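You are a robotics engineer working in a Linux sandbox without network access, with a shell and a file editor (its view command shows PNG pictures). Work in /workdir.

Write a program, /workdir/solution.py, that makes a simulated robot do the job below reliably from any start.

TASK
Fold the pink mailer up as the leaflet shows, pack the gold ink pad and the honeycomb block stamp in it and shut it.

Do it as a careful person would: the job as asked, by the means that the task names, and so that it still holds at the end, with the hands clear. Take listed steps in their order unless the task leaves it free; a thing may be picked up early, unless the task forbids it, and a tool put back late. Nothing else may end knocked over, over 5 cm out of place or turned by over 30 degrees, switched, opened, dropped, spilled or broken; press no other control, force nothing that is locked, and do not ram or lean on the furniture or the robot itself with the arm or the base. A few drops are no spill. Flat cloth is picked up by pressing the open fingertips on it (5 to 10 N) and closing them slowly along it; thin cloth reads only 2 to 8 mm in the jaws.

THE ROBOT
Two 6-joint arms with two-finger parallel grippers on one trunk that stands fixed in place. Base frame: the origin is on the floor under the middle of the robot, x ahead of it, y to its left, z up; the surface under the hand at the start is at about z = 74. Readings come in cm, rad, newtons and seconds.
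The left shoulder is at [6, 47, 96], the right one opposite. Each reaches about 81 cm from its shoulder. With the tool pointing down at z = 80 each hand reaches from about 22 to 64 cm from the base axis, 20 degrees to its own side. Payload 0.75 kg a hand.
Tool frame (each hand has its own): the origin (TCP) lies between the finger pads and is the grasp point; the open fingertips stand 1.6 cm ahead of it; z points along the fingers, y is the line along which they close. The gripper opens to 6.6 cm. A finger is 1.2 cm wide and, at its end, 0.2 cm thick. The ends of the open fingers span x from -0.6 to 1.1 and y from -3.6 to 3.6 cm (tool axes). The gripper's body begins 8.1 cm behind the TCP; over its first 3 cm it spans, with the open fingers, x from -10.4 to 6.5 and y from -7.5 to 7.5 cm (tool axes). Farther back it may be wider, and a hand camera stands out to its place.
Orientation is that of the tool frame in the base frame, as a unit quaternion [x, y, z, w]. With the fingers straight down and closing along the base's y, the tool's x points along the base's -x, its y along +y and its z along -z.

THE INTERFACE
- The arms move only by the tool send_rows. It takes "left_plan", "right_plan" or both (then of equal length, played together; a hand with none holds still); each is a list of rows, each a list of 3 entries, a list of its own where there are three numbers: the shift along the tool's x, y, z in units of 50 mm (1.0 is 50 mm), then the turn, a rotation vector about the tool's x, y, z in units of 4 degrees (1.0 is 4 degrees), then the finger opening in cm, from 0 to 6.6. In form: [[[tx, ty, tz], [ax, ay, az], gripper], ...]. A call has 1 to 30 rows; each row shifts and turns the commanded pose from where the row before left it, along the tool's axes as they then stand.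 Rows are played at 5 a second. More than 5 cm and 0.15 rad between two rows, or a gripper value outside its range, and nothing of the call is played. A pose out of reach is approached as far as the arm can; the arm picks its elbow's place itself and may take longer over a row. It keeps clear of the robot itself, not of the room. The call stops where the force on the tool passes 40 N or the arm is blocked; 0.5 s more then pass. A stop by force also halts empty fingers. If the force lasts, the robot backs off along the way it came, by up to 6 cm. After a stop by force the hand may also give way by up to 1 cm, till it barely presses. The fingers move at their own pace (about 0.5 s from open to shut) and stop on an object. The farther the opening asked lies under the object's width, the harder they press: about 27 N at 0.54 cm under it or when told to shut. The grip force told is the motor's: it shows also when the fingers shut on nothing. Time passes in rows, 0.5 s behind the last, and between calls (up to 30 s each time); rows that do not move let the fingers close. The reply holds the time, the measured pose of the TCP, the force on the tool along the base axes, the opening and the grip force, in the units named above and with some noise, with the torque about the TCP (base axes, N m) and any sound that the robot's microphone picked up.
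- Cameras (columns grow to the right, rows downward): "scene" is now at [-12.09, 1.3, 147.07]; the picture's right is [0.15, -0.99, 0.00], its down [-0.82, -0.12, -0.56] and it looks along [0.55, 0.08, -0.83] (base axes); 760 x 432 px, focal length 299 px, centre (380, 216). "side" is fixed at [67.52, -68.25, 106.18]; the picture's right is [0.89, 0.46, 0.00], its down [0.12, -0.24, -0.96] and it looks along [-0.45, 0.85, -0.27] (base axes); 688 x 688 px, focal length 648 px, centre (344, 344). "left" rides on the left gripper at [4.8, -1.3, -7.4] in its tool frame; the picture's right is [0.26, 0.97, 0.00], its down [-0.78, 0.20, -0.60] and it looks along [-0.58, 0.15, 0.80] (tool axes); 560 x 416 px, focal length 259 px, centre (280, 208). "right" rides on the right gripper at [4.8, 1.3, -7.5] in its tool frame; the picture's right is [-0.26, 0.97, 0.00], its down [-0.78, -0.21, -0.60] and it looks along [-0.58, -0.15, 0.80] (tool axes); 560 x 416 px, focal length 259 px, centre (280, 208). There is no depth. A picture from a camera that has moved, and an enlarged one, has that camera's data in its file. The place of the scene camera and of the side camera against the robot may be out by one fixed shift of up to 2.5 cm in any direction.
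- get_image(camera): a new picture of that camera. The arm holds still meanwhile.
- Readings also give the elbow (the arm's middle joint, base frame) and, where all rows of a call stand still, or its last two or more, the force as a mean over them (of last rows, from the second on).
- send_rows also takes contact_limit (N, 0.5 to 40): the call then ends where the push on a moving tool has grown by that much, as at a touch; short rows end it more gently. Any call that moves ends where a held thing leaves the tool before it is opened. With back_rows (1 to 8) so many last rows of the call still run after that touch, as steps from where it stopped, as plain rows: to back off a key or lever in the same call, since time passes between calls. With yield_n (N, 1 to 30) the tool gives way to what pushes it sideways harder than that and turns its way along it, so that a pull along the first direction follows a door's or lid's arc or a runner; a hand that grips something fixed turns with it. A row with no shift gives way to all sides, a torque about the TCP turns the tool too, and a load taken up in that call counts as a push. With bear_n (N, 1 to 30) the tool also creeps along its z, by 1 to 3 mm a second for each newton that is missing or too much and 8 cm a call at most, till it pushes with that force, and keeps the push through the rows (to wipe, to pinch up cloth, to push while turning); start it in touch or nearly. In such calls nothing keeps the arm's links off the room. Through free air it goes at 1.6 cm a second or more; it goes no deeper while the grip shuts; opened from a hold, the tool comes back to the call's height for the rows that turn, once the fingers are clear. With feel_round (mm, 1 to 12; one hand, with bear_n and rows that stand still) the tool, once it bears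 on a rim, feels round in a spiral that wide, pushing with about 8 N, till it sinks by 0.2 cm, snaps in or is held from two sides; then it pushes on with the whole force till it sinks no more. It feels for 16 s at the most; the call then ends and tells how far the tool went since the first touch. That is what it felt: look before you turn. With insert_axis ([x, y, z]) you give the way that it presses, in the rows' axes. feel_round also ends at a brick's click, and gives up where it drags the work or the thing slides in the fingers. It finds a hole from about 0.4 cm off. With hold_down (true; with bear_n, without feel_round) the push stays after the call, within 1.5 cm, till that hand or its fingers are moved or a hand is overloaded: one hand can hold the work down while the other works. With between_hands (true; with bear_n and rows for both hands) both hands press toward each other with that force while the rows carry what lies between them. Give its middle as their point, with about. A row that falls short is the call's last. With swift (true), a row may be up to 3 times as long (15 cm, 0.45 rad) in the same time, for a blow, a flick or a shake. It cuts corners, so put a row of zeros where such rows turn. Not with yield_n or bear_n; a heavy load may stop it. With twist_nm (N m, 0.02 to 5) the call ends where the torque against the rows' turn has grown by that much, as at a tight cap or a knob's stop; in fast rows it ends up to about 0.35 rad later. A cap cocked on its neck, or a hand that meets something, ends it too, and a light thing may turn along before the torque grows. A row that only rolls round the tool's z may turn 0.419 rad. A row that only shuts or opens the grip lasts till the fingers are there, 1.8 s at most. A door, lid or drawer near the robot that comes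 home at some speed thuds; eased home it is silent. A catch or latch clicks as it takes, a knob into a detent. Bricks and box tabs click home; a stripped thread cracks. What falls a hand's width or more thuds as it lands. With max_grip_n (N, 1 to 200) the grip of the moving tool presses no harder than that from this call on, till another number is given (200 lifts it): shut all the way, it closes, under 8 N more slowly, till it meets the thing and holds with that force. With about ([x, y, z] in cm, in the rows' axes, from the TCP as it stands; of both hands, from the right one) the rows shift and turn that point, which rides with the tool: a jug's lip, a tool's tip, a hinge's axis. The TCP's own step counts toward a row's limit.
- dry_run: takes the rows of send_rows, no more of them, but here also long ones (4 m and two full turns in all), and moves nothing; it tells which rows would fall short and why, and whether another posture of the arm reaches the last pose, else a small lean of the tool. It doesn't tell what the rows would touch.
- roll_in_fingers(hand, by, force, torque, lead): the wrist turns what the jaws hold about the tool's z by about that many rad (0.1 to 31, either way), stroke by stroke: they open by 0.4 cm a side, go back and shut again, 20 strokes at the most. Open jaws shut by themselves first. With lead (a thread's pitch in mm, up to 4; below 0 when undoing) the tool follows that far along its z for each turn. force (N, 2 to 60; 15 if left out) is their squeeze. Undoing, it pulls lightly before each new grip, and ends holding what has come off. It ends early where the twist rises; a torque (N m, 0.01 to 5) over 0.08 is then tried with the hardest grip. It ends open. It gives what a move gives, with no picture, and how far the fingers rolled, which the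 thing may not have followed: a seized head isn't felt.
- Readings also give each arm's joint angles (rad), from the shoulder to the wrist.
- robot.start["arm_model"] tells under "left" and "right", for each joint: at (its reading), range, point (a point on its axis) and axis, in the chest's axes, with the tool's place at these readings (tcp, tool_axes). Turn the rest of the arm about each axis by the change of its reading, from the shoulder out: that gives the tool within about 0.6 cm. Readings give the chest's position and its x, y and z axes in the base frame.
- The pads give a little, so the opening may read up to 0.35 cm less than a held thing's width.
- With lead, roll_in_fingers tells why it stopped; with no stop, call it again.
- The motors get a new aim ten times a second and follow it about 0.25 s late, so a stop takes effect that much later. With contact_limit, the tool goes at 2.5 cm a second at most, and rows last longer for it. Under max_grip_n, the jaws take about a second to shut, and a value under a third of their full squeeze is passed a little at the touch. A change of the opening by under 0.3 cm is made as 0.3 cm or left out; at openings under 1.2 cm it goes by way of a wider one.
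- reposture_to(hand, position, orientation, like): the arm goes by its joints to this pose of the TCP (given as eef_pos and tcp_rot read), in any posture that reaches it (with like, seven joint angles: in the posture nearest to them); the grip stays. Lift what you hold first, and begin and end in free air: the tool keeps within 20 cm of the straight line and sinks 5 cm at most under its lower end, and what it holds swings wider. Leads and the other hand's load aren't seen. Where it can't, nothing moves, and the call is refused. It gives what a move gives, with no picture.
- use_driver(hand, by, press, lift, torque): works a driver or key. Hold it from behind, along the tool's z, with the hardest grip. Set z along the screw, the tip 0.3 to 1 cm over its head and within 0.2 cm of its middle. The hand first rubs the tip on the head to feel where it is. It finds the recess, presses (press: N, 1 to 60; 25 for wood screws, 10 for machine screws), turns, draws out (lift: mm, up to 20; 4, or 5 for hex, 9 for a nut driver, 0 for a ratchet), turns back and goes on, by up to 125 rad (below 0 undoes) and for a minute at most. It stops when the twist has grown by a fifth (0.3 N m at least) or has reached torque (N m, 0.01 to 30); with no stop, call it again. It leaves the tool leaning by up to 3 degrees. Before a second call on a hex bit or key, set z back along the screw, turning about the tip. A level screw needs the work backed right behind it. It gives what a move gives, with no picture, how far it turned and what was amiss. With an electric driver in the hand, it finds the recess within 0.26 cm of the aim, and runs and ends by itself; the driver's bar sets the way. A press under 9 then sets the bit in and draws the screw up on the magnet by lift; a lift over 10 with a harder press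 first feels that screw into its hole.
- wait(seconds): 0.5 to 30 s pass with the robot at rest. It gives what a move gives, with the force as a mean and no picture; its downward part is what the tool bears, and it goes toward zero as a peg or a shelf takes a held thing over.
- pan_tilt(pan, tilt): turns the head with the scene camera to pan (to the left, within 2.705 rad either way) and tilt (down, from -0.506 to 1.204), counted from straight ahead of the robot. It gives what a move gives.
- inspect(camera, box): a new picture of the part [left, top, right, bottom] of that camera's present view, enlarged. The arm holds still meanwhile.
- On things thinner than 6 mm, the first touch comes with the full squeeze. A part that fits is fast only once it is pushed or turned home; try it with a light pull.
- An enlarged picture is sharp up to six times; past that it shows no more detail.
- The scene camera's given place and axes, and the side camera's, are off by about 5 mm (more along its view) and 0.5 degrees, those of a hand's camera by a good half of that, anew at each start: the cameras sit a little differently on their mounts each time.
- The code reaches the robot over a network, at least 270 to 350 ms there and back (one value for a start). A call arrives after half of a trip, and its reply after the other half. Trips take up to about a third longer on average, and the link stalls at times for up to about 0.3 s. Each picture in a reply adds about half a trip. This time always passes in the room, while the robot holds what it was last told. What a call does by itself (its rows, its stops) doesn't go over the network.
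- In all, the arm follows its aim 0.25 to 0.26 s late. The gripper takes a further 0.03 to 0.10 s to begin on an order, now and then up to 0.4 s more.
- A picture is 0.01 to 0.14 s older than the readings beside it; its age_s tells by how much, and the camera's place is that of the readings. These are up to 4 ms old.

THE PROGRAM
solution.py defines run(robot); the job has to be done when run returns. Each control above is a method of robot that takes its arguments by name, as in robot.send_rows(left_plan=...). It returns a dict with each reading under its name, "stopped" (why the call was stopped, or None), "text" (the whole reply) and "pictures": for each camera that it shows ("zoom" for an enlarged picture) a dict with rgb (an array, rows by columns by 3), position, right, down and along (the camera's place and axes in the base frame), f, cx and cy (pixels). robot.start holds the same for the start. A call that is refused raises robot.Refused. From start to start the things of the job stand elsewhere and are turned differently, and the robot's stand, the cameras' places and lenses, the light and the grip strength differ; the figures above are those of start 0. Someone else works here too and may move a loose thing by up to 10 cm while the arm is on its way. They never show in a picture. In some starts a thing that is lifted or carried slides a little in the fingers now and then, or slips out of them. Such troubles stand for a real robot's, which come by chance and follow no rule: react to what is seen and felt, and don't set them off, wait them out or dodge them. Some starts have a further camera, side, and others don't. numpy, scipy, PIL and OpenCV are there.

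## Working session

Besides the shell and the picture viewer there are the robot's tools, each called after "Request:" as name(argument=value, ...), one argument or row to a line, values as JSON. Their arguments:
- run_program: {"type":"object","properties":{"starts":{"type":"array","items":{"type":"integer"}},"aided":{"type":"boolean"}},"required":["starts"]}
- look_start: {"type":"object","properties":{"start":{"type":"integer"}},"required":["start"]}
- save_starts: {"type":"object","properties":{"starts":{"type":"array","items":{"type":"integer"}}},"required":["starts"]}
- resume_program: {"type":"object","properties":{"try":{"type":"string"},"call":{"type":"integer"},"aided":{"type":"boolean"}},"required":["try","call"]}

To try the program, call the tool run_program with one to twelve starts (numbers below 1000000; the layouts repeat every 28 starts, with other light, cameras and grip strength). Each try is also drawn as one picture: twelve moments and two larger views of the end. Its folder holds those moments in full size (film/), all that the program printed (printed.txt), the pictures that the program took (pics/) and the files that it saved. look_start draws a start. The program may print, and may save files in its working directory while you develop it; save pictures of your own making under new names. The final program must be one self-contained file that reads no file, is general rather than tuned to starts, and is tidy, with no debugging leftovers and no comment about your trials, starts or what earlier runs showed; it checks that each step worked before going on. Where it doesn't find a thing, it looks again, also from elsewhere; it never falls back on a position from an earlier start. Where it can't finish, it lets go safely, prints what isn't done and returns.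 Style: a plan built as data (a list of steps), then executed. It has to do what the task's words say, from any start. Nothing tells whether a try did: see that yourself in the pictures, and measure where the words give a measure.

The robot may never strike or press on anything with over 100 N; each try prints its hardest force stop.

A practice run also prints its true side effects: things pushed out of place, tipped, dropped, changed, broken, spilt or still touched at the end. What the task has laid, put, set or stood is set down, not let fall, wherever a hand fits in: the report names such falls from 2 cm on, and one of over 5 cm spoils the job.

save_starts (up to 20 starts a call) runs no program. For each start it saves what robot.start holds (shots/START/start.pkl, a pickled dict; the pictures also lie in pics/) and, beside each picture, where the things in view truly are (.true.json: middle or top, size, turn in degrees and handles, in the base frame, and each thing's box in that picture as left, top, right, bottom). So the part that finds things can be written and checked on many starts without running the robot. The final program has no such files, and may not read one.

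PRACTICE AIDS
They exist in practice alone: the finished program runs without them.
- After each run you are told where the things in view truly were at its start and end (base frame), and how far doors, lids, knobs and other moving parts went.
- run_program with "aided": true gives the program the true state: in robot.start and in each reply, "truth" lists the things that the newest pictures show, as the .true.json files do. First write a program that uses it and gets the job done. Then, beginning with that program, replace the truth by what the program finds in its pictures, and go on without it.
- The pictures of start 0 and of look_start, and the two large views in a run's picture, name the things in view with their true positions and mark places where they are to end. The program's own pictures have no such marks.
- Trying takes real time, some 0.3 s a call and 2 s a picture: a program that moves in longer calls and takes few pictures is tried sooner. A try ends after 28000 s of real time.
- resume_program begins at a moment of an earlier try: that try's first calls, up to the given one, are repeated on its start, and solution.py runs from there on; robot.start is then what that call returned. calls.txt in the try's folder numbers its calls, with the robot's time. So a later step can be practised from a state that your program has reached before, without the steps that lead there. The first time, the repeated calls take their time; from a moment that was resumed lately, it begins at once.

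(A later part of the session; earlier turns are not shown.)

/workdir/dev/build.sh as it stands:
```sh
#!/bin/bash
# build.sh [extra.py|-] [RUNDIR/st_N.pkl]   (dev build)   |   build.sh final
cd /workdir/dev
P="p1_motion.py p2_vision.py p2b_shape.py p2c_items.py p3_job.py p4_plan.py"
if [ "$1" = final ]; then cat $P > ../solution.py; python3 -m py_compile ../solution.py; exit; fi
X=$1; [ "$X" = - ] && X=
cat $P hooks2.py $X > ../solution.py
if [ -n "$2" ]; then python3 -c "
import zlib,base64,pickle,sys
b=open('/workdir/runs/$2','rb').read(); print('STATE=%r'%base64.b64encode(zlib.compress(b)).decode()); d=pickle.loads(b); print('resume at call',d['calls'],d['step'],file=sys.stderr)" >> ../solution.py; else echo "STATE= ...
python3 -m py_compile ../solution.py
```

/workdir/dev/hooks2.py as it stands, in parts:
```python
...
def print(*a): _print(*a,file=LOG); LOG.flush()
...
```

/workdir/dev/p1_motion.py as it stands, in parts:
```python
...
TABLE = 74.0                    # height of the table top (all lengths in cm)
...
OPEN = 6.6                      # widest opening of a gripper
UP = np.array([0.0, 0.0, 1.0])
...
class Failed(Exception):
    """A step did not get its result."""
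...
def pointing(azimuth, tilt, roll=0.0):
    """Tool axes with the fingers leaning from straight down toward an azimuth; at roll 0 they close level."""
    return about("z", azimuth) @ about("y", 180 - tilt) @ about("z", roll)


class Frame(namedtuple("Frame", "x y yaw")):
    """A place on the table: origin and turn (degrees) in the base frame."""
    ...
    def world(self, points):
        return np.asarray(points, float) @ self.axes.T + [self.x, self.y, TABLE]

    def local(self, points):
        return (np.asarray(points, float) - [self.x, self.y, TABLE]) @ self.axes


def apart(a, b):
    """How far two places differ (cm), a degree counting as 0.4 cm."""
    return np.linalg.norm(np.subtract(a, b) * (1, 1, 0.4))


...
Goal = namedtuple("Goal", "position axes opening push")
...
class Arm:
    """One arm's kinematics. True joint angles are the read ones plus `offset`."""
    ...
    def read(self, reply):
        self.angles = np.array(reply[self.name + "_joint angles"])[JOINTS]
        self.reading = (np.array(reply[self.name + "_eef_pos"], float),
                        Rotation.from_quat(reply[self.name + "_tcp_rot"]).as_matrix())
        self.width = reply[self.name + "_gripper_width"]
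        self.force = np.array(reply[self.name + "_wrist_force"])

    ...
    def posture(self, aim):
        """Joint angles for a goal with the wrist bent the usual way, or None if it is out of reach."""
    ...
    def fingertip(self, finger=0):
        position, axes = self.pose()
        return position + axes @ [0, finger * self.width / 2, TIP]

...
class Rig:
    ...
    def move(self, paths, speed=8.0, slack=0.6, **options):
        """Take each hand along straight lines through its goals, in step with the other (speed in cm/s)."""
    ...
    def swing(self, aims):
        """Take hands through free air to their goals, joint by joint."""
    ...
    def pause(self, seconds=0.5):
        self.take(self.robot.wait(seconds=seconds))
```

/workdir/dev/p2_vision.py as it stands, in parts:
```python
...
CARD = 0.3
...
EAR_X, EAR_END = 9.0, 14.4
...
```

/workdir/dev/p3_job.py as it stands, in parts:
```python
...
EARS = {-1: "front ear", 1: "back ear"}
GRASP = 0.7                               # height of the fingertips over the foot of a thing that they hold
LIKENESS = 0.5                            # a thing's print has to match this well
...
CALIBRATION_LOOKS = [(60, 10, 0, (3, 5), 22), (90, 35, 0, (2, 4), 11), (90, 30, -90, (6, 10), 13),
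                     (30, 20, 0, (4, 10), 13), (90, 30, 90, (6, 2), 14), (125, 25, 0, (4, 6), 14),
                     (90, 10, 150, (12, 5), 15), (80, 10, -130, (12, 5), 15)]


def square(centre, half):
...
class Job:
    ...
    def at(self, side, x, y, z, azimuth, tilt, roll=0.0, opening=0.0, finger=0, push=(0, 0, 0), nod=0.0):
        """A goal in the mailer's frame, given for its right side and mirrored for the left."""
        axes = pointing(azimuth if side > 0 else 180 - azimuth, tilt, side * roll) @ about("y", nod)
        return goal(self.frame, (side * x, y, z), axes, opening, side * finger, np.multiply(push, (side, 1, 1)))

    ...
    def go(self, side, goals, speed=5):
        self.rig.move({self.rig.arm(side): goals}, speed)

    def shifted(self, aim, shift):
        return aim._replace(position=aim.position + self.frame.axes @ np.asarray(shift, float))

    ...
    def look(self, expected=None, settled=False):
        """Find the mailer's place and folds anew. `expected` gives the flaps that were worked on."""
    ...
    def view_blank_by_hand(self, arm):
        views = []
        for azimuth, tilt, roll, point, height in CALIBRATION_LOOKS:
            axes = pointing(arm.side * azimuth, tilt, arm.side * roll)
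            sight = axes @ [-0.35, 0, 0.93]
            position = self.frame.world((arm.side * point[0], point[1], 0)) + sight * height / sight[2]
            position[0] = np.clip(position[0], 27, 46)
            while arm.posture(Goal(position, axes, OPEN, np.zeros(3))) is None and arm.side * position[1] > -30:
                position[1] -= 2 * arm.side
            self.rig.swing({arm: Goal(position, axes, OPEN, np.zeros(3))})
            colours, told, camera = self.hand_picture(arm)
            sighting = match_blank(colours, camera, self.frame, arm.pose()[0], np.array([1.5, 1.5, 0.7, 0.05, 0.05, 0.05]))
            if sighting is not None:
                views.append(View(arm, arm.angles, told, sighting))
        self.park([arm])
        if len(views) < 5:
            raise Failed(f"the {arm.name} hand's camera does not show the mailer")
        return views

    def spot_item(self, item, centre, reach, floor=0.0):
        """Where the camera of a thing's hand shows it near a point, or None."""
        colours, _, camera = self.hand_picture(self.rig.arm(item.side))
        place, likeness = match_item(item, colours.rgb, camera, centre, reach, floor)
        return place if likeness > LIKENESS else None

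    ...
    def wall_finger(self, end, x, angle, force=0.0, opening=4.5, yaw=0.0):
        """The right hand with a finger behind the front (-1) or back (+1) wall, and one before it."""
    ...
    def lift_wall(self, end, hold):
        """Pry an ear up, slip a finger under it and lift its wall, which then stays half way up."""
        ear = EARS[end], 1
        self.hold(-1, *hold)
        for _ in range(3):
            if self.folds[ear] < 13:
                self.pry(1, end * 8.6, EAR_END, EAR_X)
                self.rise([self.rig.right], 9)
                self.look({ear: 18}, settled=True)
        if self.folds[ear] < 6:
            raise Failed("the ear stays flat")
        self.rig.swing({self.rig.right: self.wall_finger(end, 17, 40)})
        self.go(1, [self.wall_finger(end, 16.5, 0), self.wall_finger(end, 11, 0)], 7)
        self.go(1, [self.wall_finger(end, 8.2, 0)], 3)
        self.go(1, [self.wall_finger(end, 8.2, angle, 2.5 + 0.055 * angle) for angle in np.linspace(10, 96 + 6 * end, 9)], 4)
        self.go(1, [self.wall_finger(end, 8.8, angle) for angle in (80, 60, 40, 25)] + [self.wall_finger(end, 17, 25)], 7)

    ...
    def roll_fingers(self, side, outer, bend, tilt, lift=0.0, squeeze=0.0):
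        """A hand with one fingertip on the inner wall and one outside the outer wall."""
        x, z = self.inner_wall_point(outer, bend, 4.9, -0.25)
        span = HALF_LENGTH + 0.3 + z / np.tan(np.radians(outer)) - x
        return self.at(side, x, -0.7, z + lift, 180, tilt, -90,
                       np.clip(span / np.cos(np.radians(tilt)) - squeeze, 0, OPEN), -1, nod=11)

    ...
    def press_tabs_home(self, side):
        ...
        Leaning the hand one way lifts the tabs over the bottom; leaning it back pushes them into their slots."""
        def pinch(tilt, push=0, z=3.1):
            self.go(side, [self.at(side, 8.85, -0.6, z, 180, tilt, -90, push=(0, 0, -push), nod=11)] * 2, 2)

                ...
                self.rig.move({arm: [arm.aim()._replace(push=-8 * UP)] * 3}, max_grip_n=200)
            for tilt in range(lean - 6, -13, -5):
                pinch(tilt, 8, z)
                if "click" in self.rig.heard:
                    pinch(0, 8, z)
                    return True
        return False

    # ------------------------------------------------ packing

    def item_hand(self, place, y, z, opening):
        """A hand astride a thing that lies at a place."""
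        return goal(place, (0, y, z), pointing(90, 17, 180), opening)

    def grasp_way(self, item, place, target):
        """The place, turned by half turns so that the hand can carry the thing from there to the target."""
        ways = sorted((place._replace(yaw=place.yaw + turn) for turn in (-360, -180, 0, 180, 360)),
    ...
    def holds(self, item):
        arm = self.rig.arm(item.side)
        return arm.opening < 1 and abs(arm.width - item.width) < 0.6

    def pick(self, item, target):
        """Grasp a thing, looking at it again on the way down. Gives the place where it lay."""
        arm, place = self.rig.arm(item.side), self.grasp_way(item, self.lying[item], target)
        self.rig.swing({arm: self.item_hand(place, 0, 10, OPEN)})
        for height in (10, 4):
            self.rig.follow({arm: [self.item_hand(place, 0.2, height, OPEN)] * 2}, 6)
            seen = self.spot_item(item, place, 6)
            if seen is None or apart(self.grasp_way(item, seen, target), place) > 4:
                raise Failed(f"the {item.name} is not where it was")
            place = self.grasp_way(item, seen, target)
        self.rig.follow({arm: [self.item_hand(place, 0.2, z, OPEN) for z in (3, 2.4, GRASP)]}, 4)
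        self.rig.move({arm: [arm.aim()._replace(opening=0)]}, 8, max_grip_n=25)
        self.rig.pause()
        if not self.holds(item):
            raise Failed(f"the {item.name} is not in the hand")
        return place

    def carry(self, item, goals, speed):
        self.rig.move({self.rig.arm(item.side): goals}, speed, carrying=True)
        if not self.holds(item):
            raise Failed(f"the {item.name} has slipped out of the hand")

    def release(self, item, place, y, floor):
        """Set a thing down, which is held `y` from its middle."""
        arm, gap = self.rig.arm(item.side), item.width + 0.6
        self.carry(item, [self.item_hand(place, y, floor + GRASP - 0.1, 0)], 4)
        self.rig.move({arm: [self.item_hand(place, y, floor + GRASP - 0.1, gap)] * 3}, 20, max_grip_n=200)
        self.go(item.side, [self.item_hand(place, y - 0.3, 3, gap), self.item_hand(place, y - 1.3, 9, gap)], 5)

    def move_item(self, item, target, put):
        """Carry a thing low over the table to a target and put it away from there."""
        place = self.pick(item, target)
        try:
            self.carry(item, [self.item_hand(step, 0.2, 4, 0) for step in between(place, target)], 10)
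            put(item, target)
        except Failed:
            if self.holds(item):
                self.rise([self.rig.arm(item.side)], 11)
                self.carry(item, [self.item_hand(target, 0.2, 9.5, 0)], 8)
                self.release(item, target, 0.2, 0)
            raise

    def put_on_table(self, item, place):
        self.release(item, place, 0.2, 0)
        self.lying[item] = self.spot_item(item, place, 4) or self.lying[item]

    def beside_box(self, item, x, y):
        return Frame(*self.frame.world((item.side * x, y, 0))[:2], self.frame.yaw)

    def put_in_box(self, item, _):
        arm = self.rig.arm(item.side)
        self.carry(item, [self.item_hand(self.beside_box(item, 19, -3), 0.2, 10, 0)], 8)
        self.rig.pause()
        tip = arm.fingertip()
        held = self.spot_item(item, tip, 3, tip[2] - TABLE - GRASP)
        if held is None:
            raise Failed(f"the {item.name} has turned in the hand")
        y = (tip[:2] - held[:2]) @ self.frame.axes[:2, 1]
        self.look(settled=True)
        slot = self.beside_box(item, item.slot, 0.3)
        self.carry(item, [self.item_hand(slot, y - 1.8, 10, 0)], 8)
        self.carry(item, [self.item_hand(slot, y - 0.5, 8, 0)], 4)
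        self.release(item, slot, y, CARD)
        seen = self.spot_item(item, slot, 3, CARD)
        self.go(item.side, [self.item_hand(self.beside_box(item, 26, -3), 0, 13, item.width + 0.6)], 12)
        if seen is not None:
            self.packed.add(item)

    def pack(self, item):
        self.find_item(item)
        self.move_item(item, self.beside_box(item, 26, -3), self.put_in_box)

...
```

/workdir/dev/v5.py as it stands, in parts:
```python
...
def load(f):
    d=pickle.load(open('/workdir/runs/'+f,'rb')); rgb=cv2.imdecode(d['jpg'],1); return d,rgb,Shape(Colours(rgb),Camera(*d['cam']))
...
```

```bash
cd /workdir/dev; python3 - <<'E'
s=open('p3_job.py').read()
def rep(a,b):
    global s
    assert s.count(a)==1,(s.count(a),a)
    s=s.replace(a,b)
rep("""            position[0] = np.clip(position[0], 27, 46)
            while arm.posture(Goal(position, axes, OPEN, np.zeros(3))) is None and arm.side * position[1] > -30:
                position[1] -= 2 * arm.side
            self.rig.swing({arm: Goal(position, axes, OPEN, np.zeros(3))})
""","""            position[0] = np.clip(position[0], 27, 46)
            aims = (Goal(position + (x, -arm.side * y, 0), axes, OPEN, np.zeros(3)) for x, y in NEARBY)
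            aim = next((aim for aim in aims if arm.posture(aim) is not None), None)
            if aim is None:
                continue
            self.rig.swing({arm: aim})
""")
rep("""(80, 10, -130, (12, 5), 15)]
""","""(80, 10, -130, (12, 5), 15)]
NEARBY = sorted(((x, y) for x in (0, 3, 6) for y in range(-6, 16, 3)), key=np.linalg.norm)   # for looks out of reach
""")
rep("""        self.go(1, [self.wall_finger(end, 16.5, 0), self.wall_finger(end, 11, 0)], 7)
        self.go(1, [self.wall_finger(end, 8.2, 0)], 3)
""","""        self.go(1, [self.shifted(self.wall_finger(end, x, 0), 0.3 * UP) for x in (16.5, 11.5)], 7)
        for lift in (0, 0.2, 0.4):
            self.go(1, [self.shifted(self.wall_finger(end, x, 0), (lift + z) * UP)
                        for x, z in ((11.5, 0.3), (10.2, 0), (8.2, 0))], 3)
            if self.frame.local(self.rig.right.fingertip(-1))[0] < EAR_X + 0.5:
                break
""")
# items
rep("""            if seen is None or apart(self.grasp_way(item, seen, target), place) > 4:
                raise Failed(f"the {item.name} is not where it was")
            place = self.grasp_way(item, seen, target)
""","""            if seen is not None:
                seen = seen._replace(yaw=(seen.yaw - place.yaw + 90) % 180 - 90 + place.yaw)
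            if seen is None or apart(seen, place) > 4:
                raise Failed(f"the {item.name} is not where it was")
            place = seen
""")
rep("""        arm = self.rig.arm(item.side)
        self.carry(item, [self.item_hand(self.beside_box(item, 19, -3), 0.2, 10, 0)], 8)
        self.rig.pause()
        tip = arm.fingertip()
        held = self.spot_item(item, tip, 3, tip[2] - TABLE - GRASP)
        if held is None:
            raise Failed(f"the {item.name} has turned in the hand")
        y = (tip[:2] - held[:2]) @ self.frame.axes[:2, 1]
        self.look(settled=True)
        slot = self.beside_box(item, item.slot, 0.3)
        self.carry(item, [self.item_hand(slot, y - 1.8, 10, 0)], 8)
        self.carry(item, [self.item_hand(slot, y - 0.5, 8, 0)], 4)
        self.release(item, slot, y, CARD)
""","""        if self.look(settled=True) > 3:
            raise Failed("the mailer has been moved")
        slot = self.beside_box(item, item.slot, 0.1)
        self.carry(item, [self.item_hand(self.beside_box(item, 19, -3), 0, 9.5, 0), self.item_hand(slot, -1.4, 9.5, 0)], 8)
        self.carry(item, [self.item_hand(slot, -0.3, 8, 0)], 4)
        self.release(item, slot, CARD)
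""")
rep('''    def release(self, item, place, y, floor):
        """Set a thing down, which is held `y` from its middle."""
        arm, gap = self.rig.arm(item.side), item.width + 0.6
        self.carry(item, [self.item_hand(place, y, floor + GRASP - 0.1, 0)], 4)
        self.rig.move({arm: [self.item_hand(place, y, floor + GRASP - 0.1, gap)] * 3}, 20, max_grip_n=200)
        self.go(item.side, [self.item_hand(place, y - 0.3, 3, gap), self.item_hand(place, y - 1.3, 9, gap)], 5)
''','''    def release(self, item, place, floor):
        """Set a thing down on a floor of that height."""
        arm, gap = self.rig.arm(item.side), item.width + 0.6
        self.carry(item, [self.item_hand(place, 0.2, floor + GRASP - 0.1, 0)], 4)
        self.rig.move({arm: [self.item_hand(place, 0.2, floor + GRASP - 0.1, gap)] * 3}, 20, max_grip_n=200)
        self.go(item.side, [self.item_hand(place, -0.1, 3, gap), self.item_hand(place, -1.1, 9, gap)], 5)
''')
s=s.replace("self.release(item, target, 0.2, 0)","self.release(item, target, 0)").replace("self.release(item, place, 0.2, 0)","self.release(item, place, 0)")
rep("GRASP = 0.7 ","GRASP = 0.6 ")
# seat
a=s.index("        def pinch(tilt, push=0, z=3.1):"); b=s.index("    # ------------------------------------------------ packing")
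s=s[:a]+'''        def pinch(tilt, push=0, sink=0.0, **options):
            x, _, z = self.frame.local(arm.fingertip())
            aim = self.at(side, np.clip(side * x, 8.3, 9.3), -0.6, max(z - sink, 0.8), 180, tilt, -90, push=(0, 0, -push), nod=11)
            self.rig.move({arm: [aim] * 3}, 2, **options)

        arm, self.rig.heard = self.rig.arm(side), ""
        self.go(side, [self.roll_fingers(side, *stage) for stage in (
            (86, 132, 2), (87, 145, -3, 0.3), (88, 157, -4, 0.5, 0.2), (90, 166, 0, 1.2, 0.5))], 3)
        for lean in (3, 6, 9, 12, 15):
            pinch(lean, 0, 0.2)
            if lean > 5 and arm.width < 1.06:
                break
        # If leaning back is not enough, a lighter grip slides down the wall and drags the tabs along.
        for tilt, push, sink, grip in ([(tilt, 8, 0.3, 200) for tilt in range(lean - 6, -12, -5)]
                                       + [(-4, 24, 0.6, grip) for grip in (12, 14, 16)]):
            pinch(tilt, push, sink, max_grip_n=grip)
            if "click" in self.rig.heard:
                break
        pinch(0, 8, max_grip_n=200)
        return "click" in self.rig.heard

'''+s[b:]
open('p3_job.py','w').write(s)
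E
cat > c5.py <<'E'
import json,pickle
for f in "p1_motion.py p2_vision.py p2b_shape.py p2c_items.py p3_job.py p4_plan.py".split(): exec(open(f).read())
for k in range(28):
    st=pickle.load(open('/workdir/shots/%d/start.pkl'%k,'rb'))
    T={t['name']:(*t['centre'][:2],t.get('yaw')) for t in json.load(open('/workdir/shots/%d/pics/000_scene.true.json'%k))['things'] if 'centre' in t}
    fr=Frame(*T['pink mailer']); out=[]
    for n in('left','right'):
        arm=Arm(n,st); o=[]
        for azimuth, tilt, roll, point, height in CALIBRATION_LOOKS:
            axes = pointing(arm.side * azimuth, tilt, arm.side * roll); sight = axes @ [-0.35, 0, 0.93]
            position = fr.world((arm.side * point[0], point[1], 0)) + sight * height / sight[2]; position[0] = np.clip(position[0], 27, 46)
            o.append(next(((x,y) for x,y in NEARBY if arm.posture(Goal(position + (x, -arm.side * y, 0), axes, OPEN, np.zeros(3))) is not None),None))
        out.append([(i,x) for i,x in enumerate(o) if x!=(0,0)])
    if any(out): print(k,tuple(fr),out)
E
python3 c5.py; cat > x13.py <<'E'
UNTIL='roll the right side over and lock it'
_mp=make_plan
def make_plan(j): return [s._replace(tries=1) for s in _mp(j)]
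E
./build.sh x13.py 072_start4/st_493.pkl
```

```text
0 (25.8, 13.6, -64.0) [[(7, (3, 3))], []]
1 (29.4, 6.6, -91.0) [[(2, (0, -6)), (7, (0, -3))], []]
2 (35.4, 0.7, -120.0) [[], [(2, (0, -3))]]
3 (29.5, 0.7, -120.0) [[], [(2, (0, -3))]]
4 (30.9, 6.7, -73.0) [[(2, (0, 3)), (7, (0, -3))], []]
5 (29.3, 9.4, -123.0) [[(2, (0, -3)), (7, (0, -6))], []]
6 (31.4, -5.1, -81.0) [[], [(2, (0, -3)), (7, (0, -3))]]
7 (27.9, -4.4, -123.0) [[], [(2, (0, 3))]]
9 (30.3, -0.1, -120.0) [[], [(2, (0, -3))]]
10 (35.1, -3.3, -119.0) [[], [(2, (0, -6))]]
11 (29.7, -2.7, -114.0) [[], [(2, (0, -6))]]
12 (29.6, -13.9, -97.0) [[], [(7, (0, 3))]]
13 (27.8, -10.3, -111.0) [[], [(7, (0, -3))]]
14 (33.6, -3.1, -103.0) [[], [(2, (0, -3)), (7, (0, -3))]]
15 (25.2, 0.5, -110.0) [[], [(2, (0, -3))]]
16 (27.0, -15.3, -95.0) [[], [(7, (0, 3))]]
17 (35.4, 4.5, -58.0) [[(2, (0, 6)), (7, (0, -3))], []]
18 (30.3, 3.8, -110.0) [[(7, (0, -3))], []]
19 (30.8, 8.0, -105.0) [[(2, (0, -3)), (7, (0, -6))], []]
20 (28.2, 12.9, -125.0) [[(2, (0, -6)), (7, (0, 6))], []]
21 (29.9, 4.0, -60.0) [[(2, (0, 3))], []]
22 (33.8, -11.6, -104.0) [[(7, (0, 3))], [(7, (0, 3))]]
23 (30.2, -8.0, -53.0) [[], [(7, (0, -6))]]
24 (31.8, 19.3, -112.0) [[], [(5, (0, 3))]]
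25 (36.5, -8.2, -109.0) [[], [(2, (0, 3)), (7, (3, 3))]]
26 (36.3, 9.0, -75.0) [[(2, (0, 3)), (7, (0, 3))], []]
27 (29.8, 3.5, -56.0) [[(2, (0, 3))], []]resume at call 493 roll the right side over and lock it
```

Request:
resume_program(
  try="072_start4",
  call=493,
  aided=true,
)

```text
start 4: the program ran to its end; ended at 807 s after 19 calls; force stops 0; side effects: none; picture: runs/073_start4/film.png
truly, at the start (base frame, cm): pink mailer middle [30.9, 6.7, 74.1], turned -73.0 degrees; gold ink pad middle [40.7, 38.8, 74.9], turned 117.0 degrees; pink mailer inside top [31.2, 6.8, 74.3], turned -73.0 degrees; honeycomb block stamp middle [40.3, -26.8, 74.9], turned -157.0 degrees; pink mailer left back ear middle [35.8, 20.4, 74.1], turned to 0.0 degrees (shut 90.0, open 0.0); pink mailer left lid wing middle [44.8, 22.0, 74.1], turned to 0.0 degrees (shut 90.0, open 0.0); pink mailer left inner wall middle [25.2, 25.0, 74.1], turned to 0.0 degrees (shut 90.0, open 0.0); pink mailer left wall top middle [26.2, 21.8, 74.1], turned to 0.0 degrees (shut 90.0, open 0.0); pink mailer left outer wall middle [27.2, 18.6, 74.1], turned to -0.0 degrees (shut 90.0, open 0.0); pink mailer right front ear middle [25.9, -7.0, 74.1], turned to -0.0 degrees (shut 90.0, open 0.0); pink mailer right outer wall middle [34.6, -5.1, 74.1], turned to -0.0 degrees (shut 90.0, open 0.0); pink mailer right wall top middle [35.6, -8.3, 74.1], turned to 0.0 degrees (shut 90.0, open 0.0); pink mailer front wall middle [22.3, 4.1, 74.1], turned to 0.0 degrees (shut 90.0, open 0.0); pink mailer right inner wall middle [36.6, -11.5, 74.1], turned to 0.0 degrees (shut 90.0, open 0.0); pink mailer lid middle [47.8, 12.0, 74.1], turned to -0.0 degrees (shut 90.0,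 open 0.0); pink mailer back wall middle [39.4, 9.4, 74.1], turned to -0.0 degrees (shut 90.0, open 0.0)
truly, at the end (base frame, cm): pink mailer middle [39.3, 1.2, 74.1], turned -91.0 degrees; gold ink pad middle [40.7, 38.8, 74.9], turned 117.0 degrees; pink mailer inside top [39.7, 1.2, 74.3], turned -91.0 degrees; honeycomb block stamp middle [35.6, -37.1, 74.9], turned -106.0 degrees; pink mailer right inner wall middle [39.0, -15.8, 80.2], turned to 3.1 degrees (shut 90.0, open 0.0); pink mailer left inner wall middle [39.7, 20.3, 74.2], turned to -0.0 degrees (shut 90.0, open 0.0); pink mailer left wall top middle [39.6, 17.0, 74.2], turned to -0.0 degrees (shut 90.0, open 0.0); pink mailer right wall top middle [39.1, -13.3, 78.0], turned to 4.2 degrees (shut 90.0, open 0.0); pink mailer left front ear middle [35.2, 11.4, 77.6], turned to 64.8 degrees (shut 90.0, open 0.0); pink mailer left outer wall middle [39.5, 13.6, 74.2], turned to 0.1 degrees (shut 90.0, open 0.0); pink mailer left lid wing middle [50.2, 11.5, 85.1], turned to 0.1 degrees (shut 90.0, open 0.0); pink mailer left back ear middle [44.4, 11.3, 77.8], turned to 63.7 degrees (shut 90.0, open 0.0); pink mailer right outer wall middle [39.1, -10.6, 76.0], turned to 36.1 degrees (shut 90.0, open 0.0); pink mailer right front ear middle [35.0, -8.3, 77.6], turned to 77.6 degrees (shut 90.0, open 0.0); pink mailer right lid wing middle [49.9, -9.4, 85.1], turned to -0.3 degrees (shut 90.0, open 0.0); pink mailer right back ear middle [43.9, -8.6, 77.8], turned to 73.3 degrees (shut 90.0, open 0.0)
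truly, parts that move: pink mailer left back ear turns from 90 (shut) to 0 (open) degrees: 0 at the start, -0.2 to 143.7 on the way, 63.7 at the end; pink mailer left lid wing turns from 90 (shut) to 0 (open) degrees: 0 at the start, 0 to 0.2 on the way, 0.1 at the end; pink mailer left inner wall turns from 90 (shut) to 0 (open) degrees: 0 at the start, -0.1 to 0 on the way, -0 at the end; pink mailer left wall top turns from 90 (shut) to 0 (open) degrees: 0 at the start, -0.1 to 0 on the way, -0 at the end; pink mailer left outer wall turns from 90 (shut) to 0 (open) degrees: -0 at the start, -0 to 0.7 on the way, 0.1 at the end; pink mailer right front ear turns from 90 (shut) to 0 (open) degrees: -0 at the start, -19.9 to 148.1 on the way, 77.6 at the end; pink mailer right outer wall turns from 90 (shut) to 0 (open) degrees: -0 at the start, -0 to 95.8 on the way, 36.1 at the end; pink mailer right wall top turns from 90 (shut) to 0 (open) degrees: 0 at the start, 0 to 14.1 on the way, 4.2 at the end
UNDONE: roll the right side over and lock it | repeated: []
```

```bash
cd /workdir/dev; ./s.sh 073_start4 504 | sed -E 's/(Rwing|Lwing|lid|Lfe|Lbe)=-?[0-9]+ //g'
```

```text
504 draw_walls_upright | Rfe=79 F=86 B=92 Rbe=88 | 39.3 1.2 74.1 -91 t0 l[-7.2 0.3 5.6] e[0.3 0.3 0.3] F[-5 -6 17] w0.70
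LOOK 505 q0.00 [38.4 1.7 -90.7] err [-0.6 0.2 -0.5] B=58 F=73 MIS F 73/85 B 58/92 Rbe 73/88
Could not roll the right side over and lock it: the mailer is not clearly seen
507 back_off | Rfe=78 F=76 B=67 Rbe=73 | 39.3 1.2 74.1 -91 t0 l[-15.9 0.7 7.8] e[0 -0.1 -0.3] F[2 5 -6] w1.76
LOOK 512 q0.42 [39 1.7 -90.7] err [-0.1 0.1 -0.4] Rout=40 Rtop=0 Rin=0 B=64 F=78
NOT DONE roll the right side over and lock it
```

```bash
cd /workdir/dev; ls; wc -l p*.py; cat p4_plan.py
```

```text
a1.png
a2.png
build.sh
c1.py
c2.py
c3.py
c4.py
c5.py
clear.py
e1.py
e2.py
e3.py
e4.py
e5.py
fits.pkl
geom.py
hooks.py
hooks2.py
kin.py
lib0.py
m1.png
m2.png
mock.py
mont.py
p1_motion.py
p2_vision.py
p2b_shape.bak
p2b_shape.py
p2c_items.py
p3_job.bak1
p3_job.bak2
p3_job.bak3
p3_job.py
p3_job_054.py
p4_plan.py
s.sh
summ.py
t1.py
t2.py
t3.py
t4.py
t5.py
t6.py
t7.py
t8.py
t9.py
v1.py
v2.py
v3.py
v4.py
v5.py
v6.py
vis0.py
x1.py
x10.py
x11.py
x12.py
x13.py
x14.py
x2.py
x3.py
x4.py
x5.py
x6.py
x7.py
x8.py
x9.py
   288 p1_motion.py
   254 p2_vision.py
   183 p2b_shape.py
    47 p2c_items.py
   697 p3_job.py
   415 p3_job_054.py
   103 p4_plan.py
  1987 total


# ---------------------------------------------------------------- the plan

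# What a step is called, what it does, how to tell that it is done, the folds that it should leave,
# how often it may be tried, and whether the job can go on without it.
Step = namedtuple("Step", "name action done folds tries optional", defaults=({}, 3, False))


def make_plan(job):
    """The steps in the order of the leaflet."""
    def folded(name, angle):
        return lambda: job.folds[name] >= angle

    def at_place(place, tolerance):
        return lambda: apart(job.frame, place) < tolerance

    def lift(end, hold):
        return Step(f"lift the {WALLS[end]} wall", partial(job.lift_wall, end, hold), folded(WALLS[end], 25),
                    {WALLS[end]: 43, (EARS[end], 1): 30}, 4)

    def crease(end, hold, least, rest):
        return Step(f"crease the {WALLS[end]} wall", partial(job.crease_wall, end, hold), folded(WALLS[end], least),
                    {WALLS[end]: rest, (EARS[end], 1): 10})

    def slide(place, action):
        return Step(f"slide the mailer to x = {place.x:.0f}", action, at_place(place, 1.5), {}, 3, True)

    def raise_side(side):
        return Step(f"raise the {SIDES[side]} side", partial(job.raise_side, side), folded(("outer", side), 30),
                    bent_side(side, 45, 12), 4)

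    def roll_side(side):
        return Step(f"roll the {SIDES[side]} side over and lock it", partial(job.roll_side, side),
                    lambda: is_locked(job.folds, side), {**bent_side(side, 45, 80), "back": 88, "front": 88})

    return [
        Step("calibrate arms and cameras", job.calibrate_hands, lambda: job.calibrated),
        *[Step(f"move the {item.name} out of the way", partial(job.set_aside, item),
               lambda item=item: not job.in_the_way(item), {}, 4) for item in (PAD, STAMP)],
        slide(FLAT_PLACE, job.square_blank),
        lift(1, HOLD_AT_FRONT),
        slide(HALF_WAY, partial(job.slide, HALF_WAY, HOLD_AT_FRONT)),
        crease(1, HOLD_ASLANT, 55, 63),
        slide(WORK_PLACE, partial(job.slide, WORK_PLACE, HOLD_AT_BACK)),
        lift(-1, HOLD_AT_BACK),
        crease(-1, HOLD_AT_BACK, 60, 73),
        *[Step(f"fold the {SIDES[side]} {EARS[end]} in", partial(job.fold_ear, side, end), folded((EARS[end], side), 55),
               {(EARS[end], side): 75}) for side in (1, -1) for end in (1, -1)],
        Step("stand the long walls up", job.nudge_walls, lambda: job.folds["back"] + job.folds["front"] >= 136,
             {"back": 63, "front": 73}, 1, True),
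        raise_side(1),
        roll_side(1),
        Step("fold the left ears further in", job.spread_ears,
             lambda: job.spread and min(job.folds[ear, -1] for ear in EARS.values()) >= 76,
             {(ear, -1): 90 for ear in EARS.values()}, 2, True),
        raise_side(-1),
        roll_side(-1),
        *[Step(f"pack the {item.name}", partial(job.pack, item), lambda item=item: item in job.packed, {}, 4)
          for item in (PAD, STAMP)],
        slide(CLOSING_PLACE, partial(job.slide_box, CLOSING_PLACE)),
        Step("fold the tuck flap", job.fold_tuck, folded("tuck", 42), {"tuck": 56}),
        *[Step(f"fold the {SIDES[side]} wing", partial(job.fold_wing, side), folded(("wing", side), 82),
               {("wing", side): 95}) for side in (1, -1)],
        Step("shut the lid", job.shut_lid, folded("lid", 68), {"lid": 90, "tuck": 90}),
        Step("see that the lid is down", job.check_lid, lambda: job.shut),
    ]


def attempt(job, step):
    """Try a step once, take the hands away and look at what has come of it."""
    try:
        step.action()
    except (Failed, job.robot.Refused) as trouble:
        print(f"Could not {step.name}: {trouble}")
        job.back_off()
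    job.park()
    if job.calibrated:
        job.look(step.folds)


def execute(job, plan):
    """Work through the plan. Gives the steps that are left undone."""
    for number, step in enumerate(plan):
        try:
            for _ in range(step.tries):
                if not step.done():
                    attempt(job, step)
        except (Failed, job.robot.Refused) as trouble:
            print(f"Cannot go on: {trouble}")
            return plan[number:]
        if not step.done() and not step.optional:
            return plan[number:]
    return []


def run(robot):
    job = Job(robot)
    undone = execute(job, make_plan(job))
    if undone:
        print("Not done: " + "; ".join(step.name for step in undone))
    else:
        print("The mailer is folded, packed and shut.")
```

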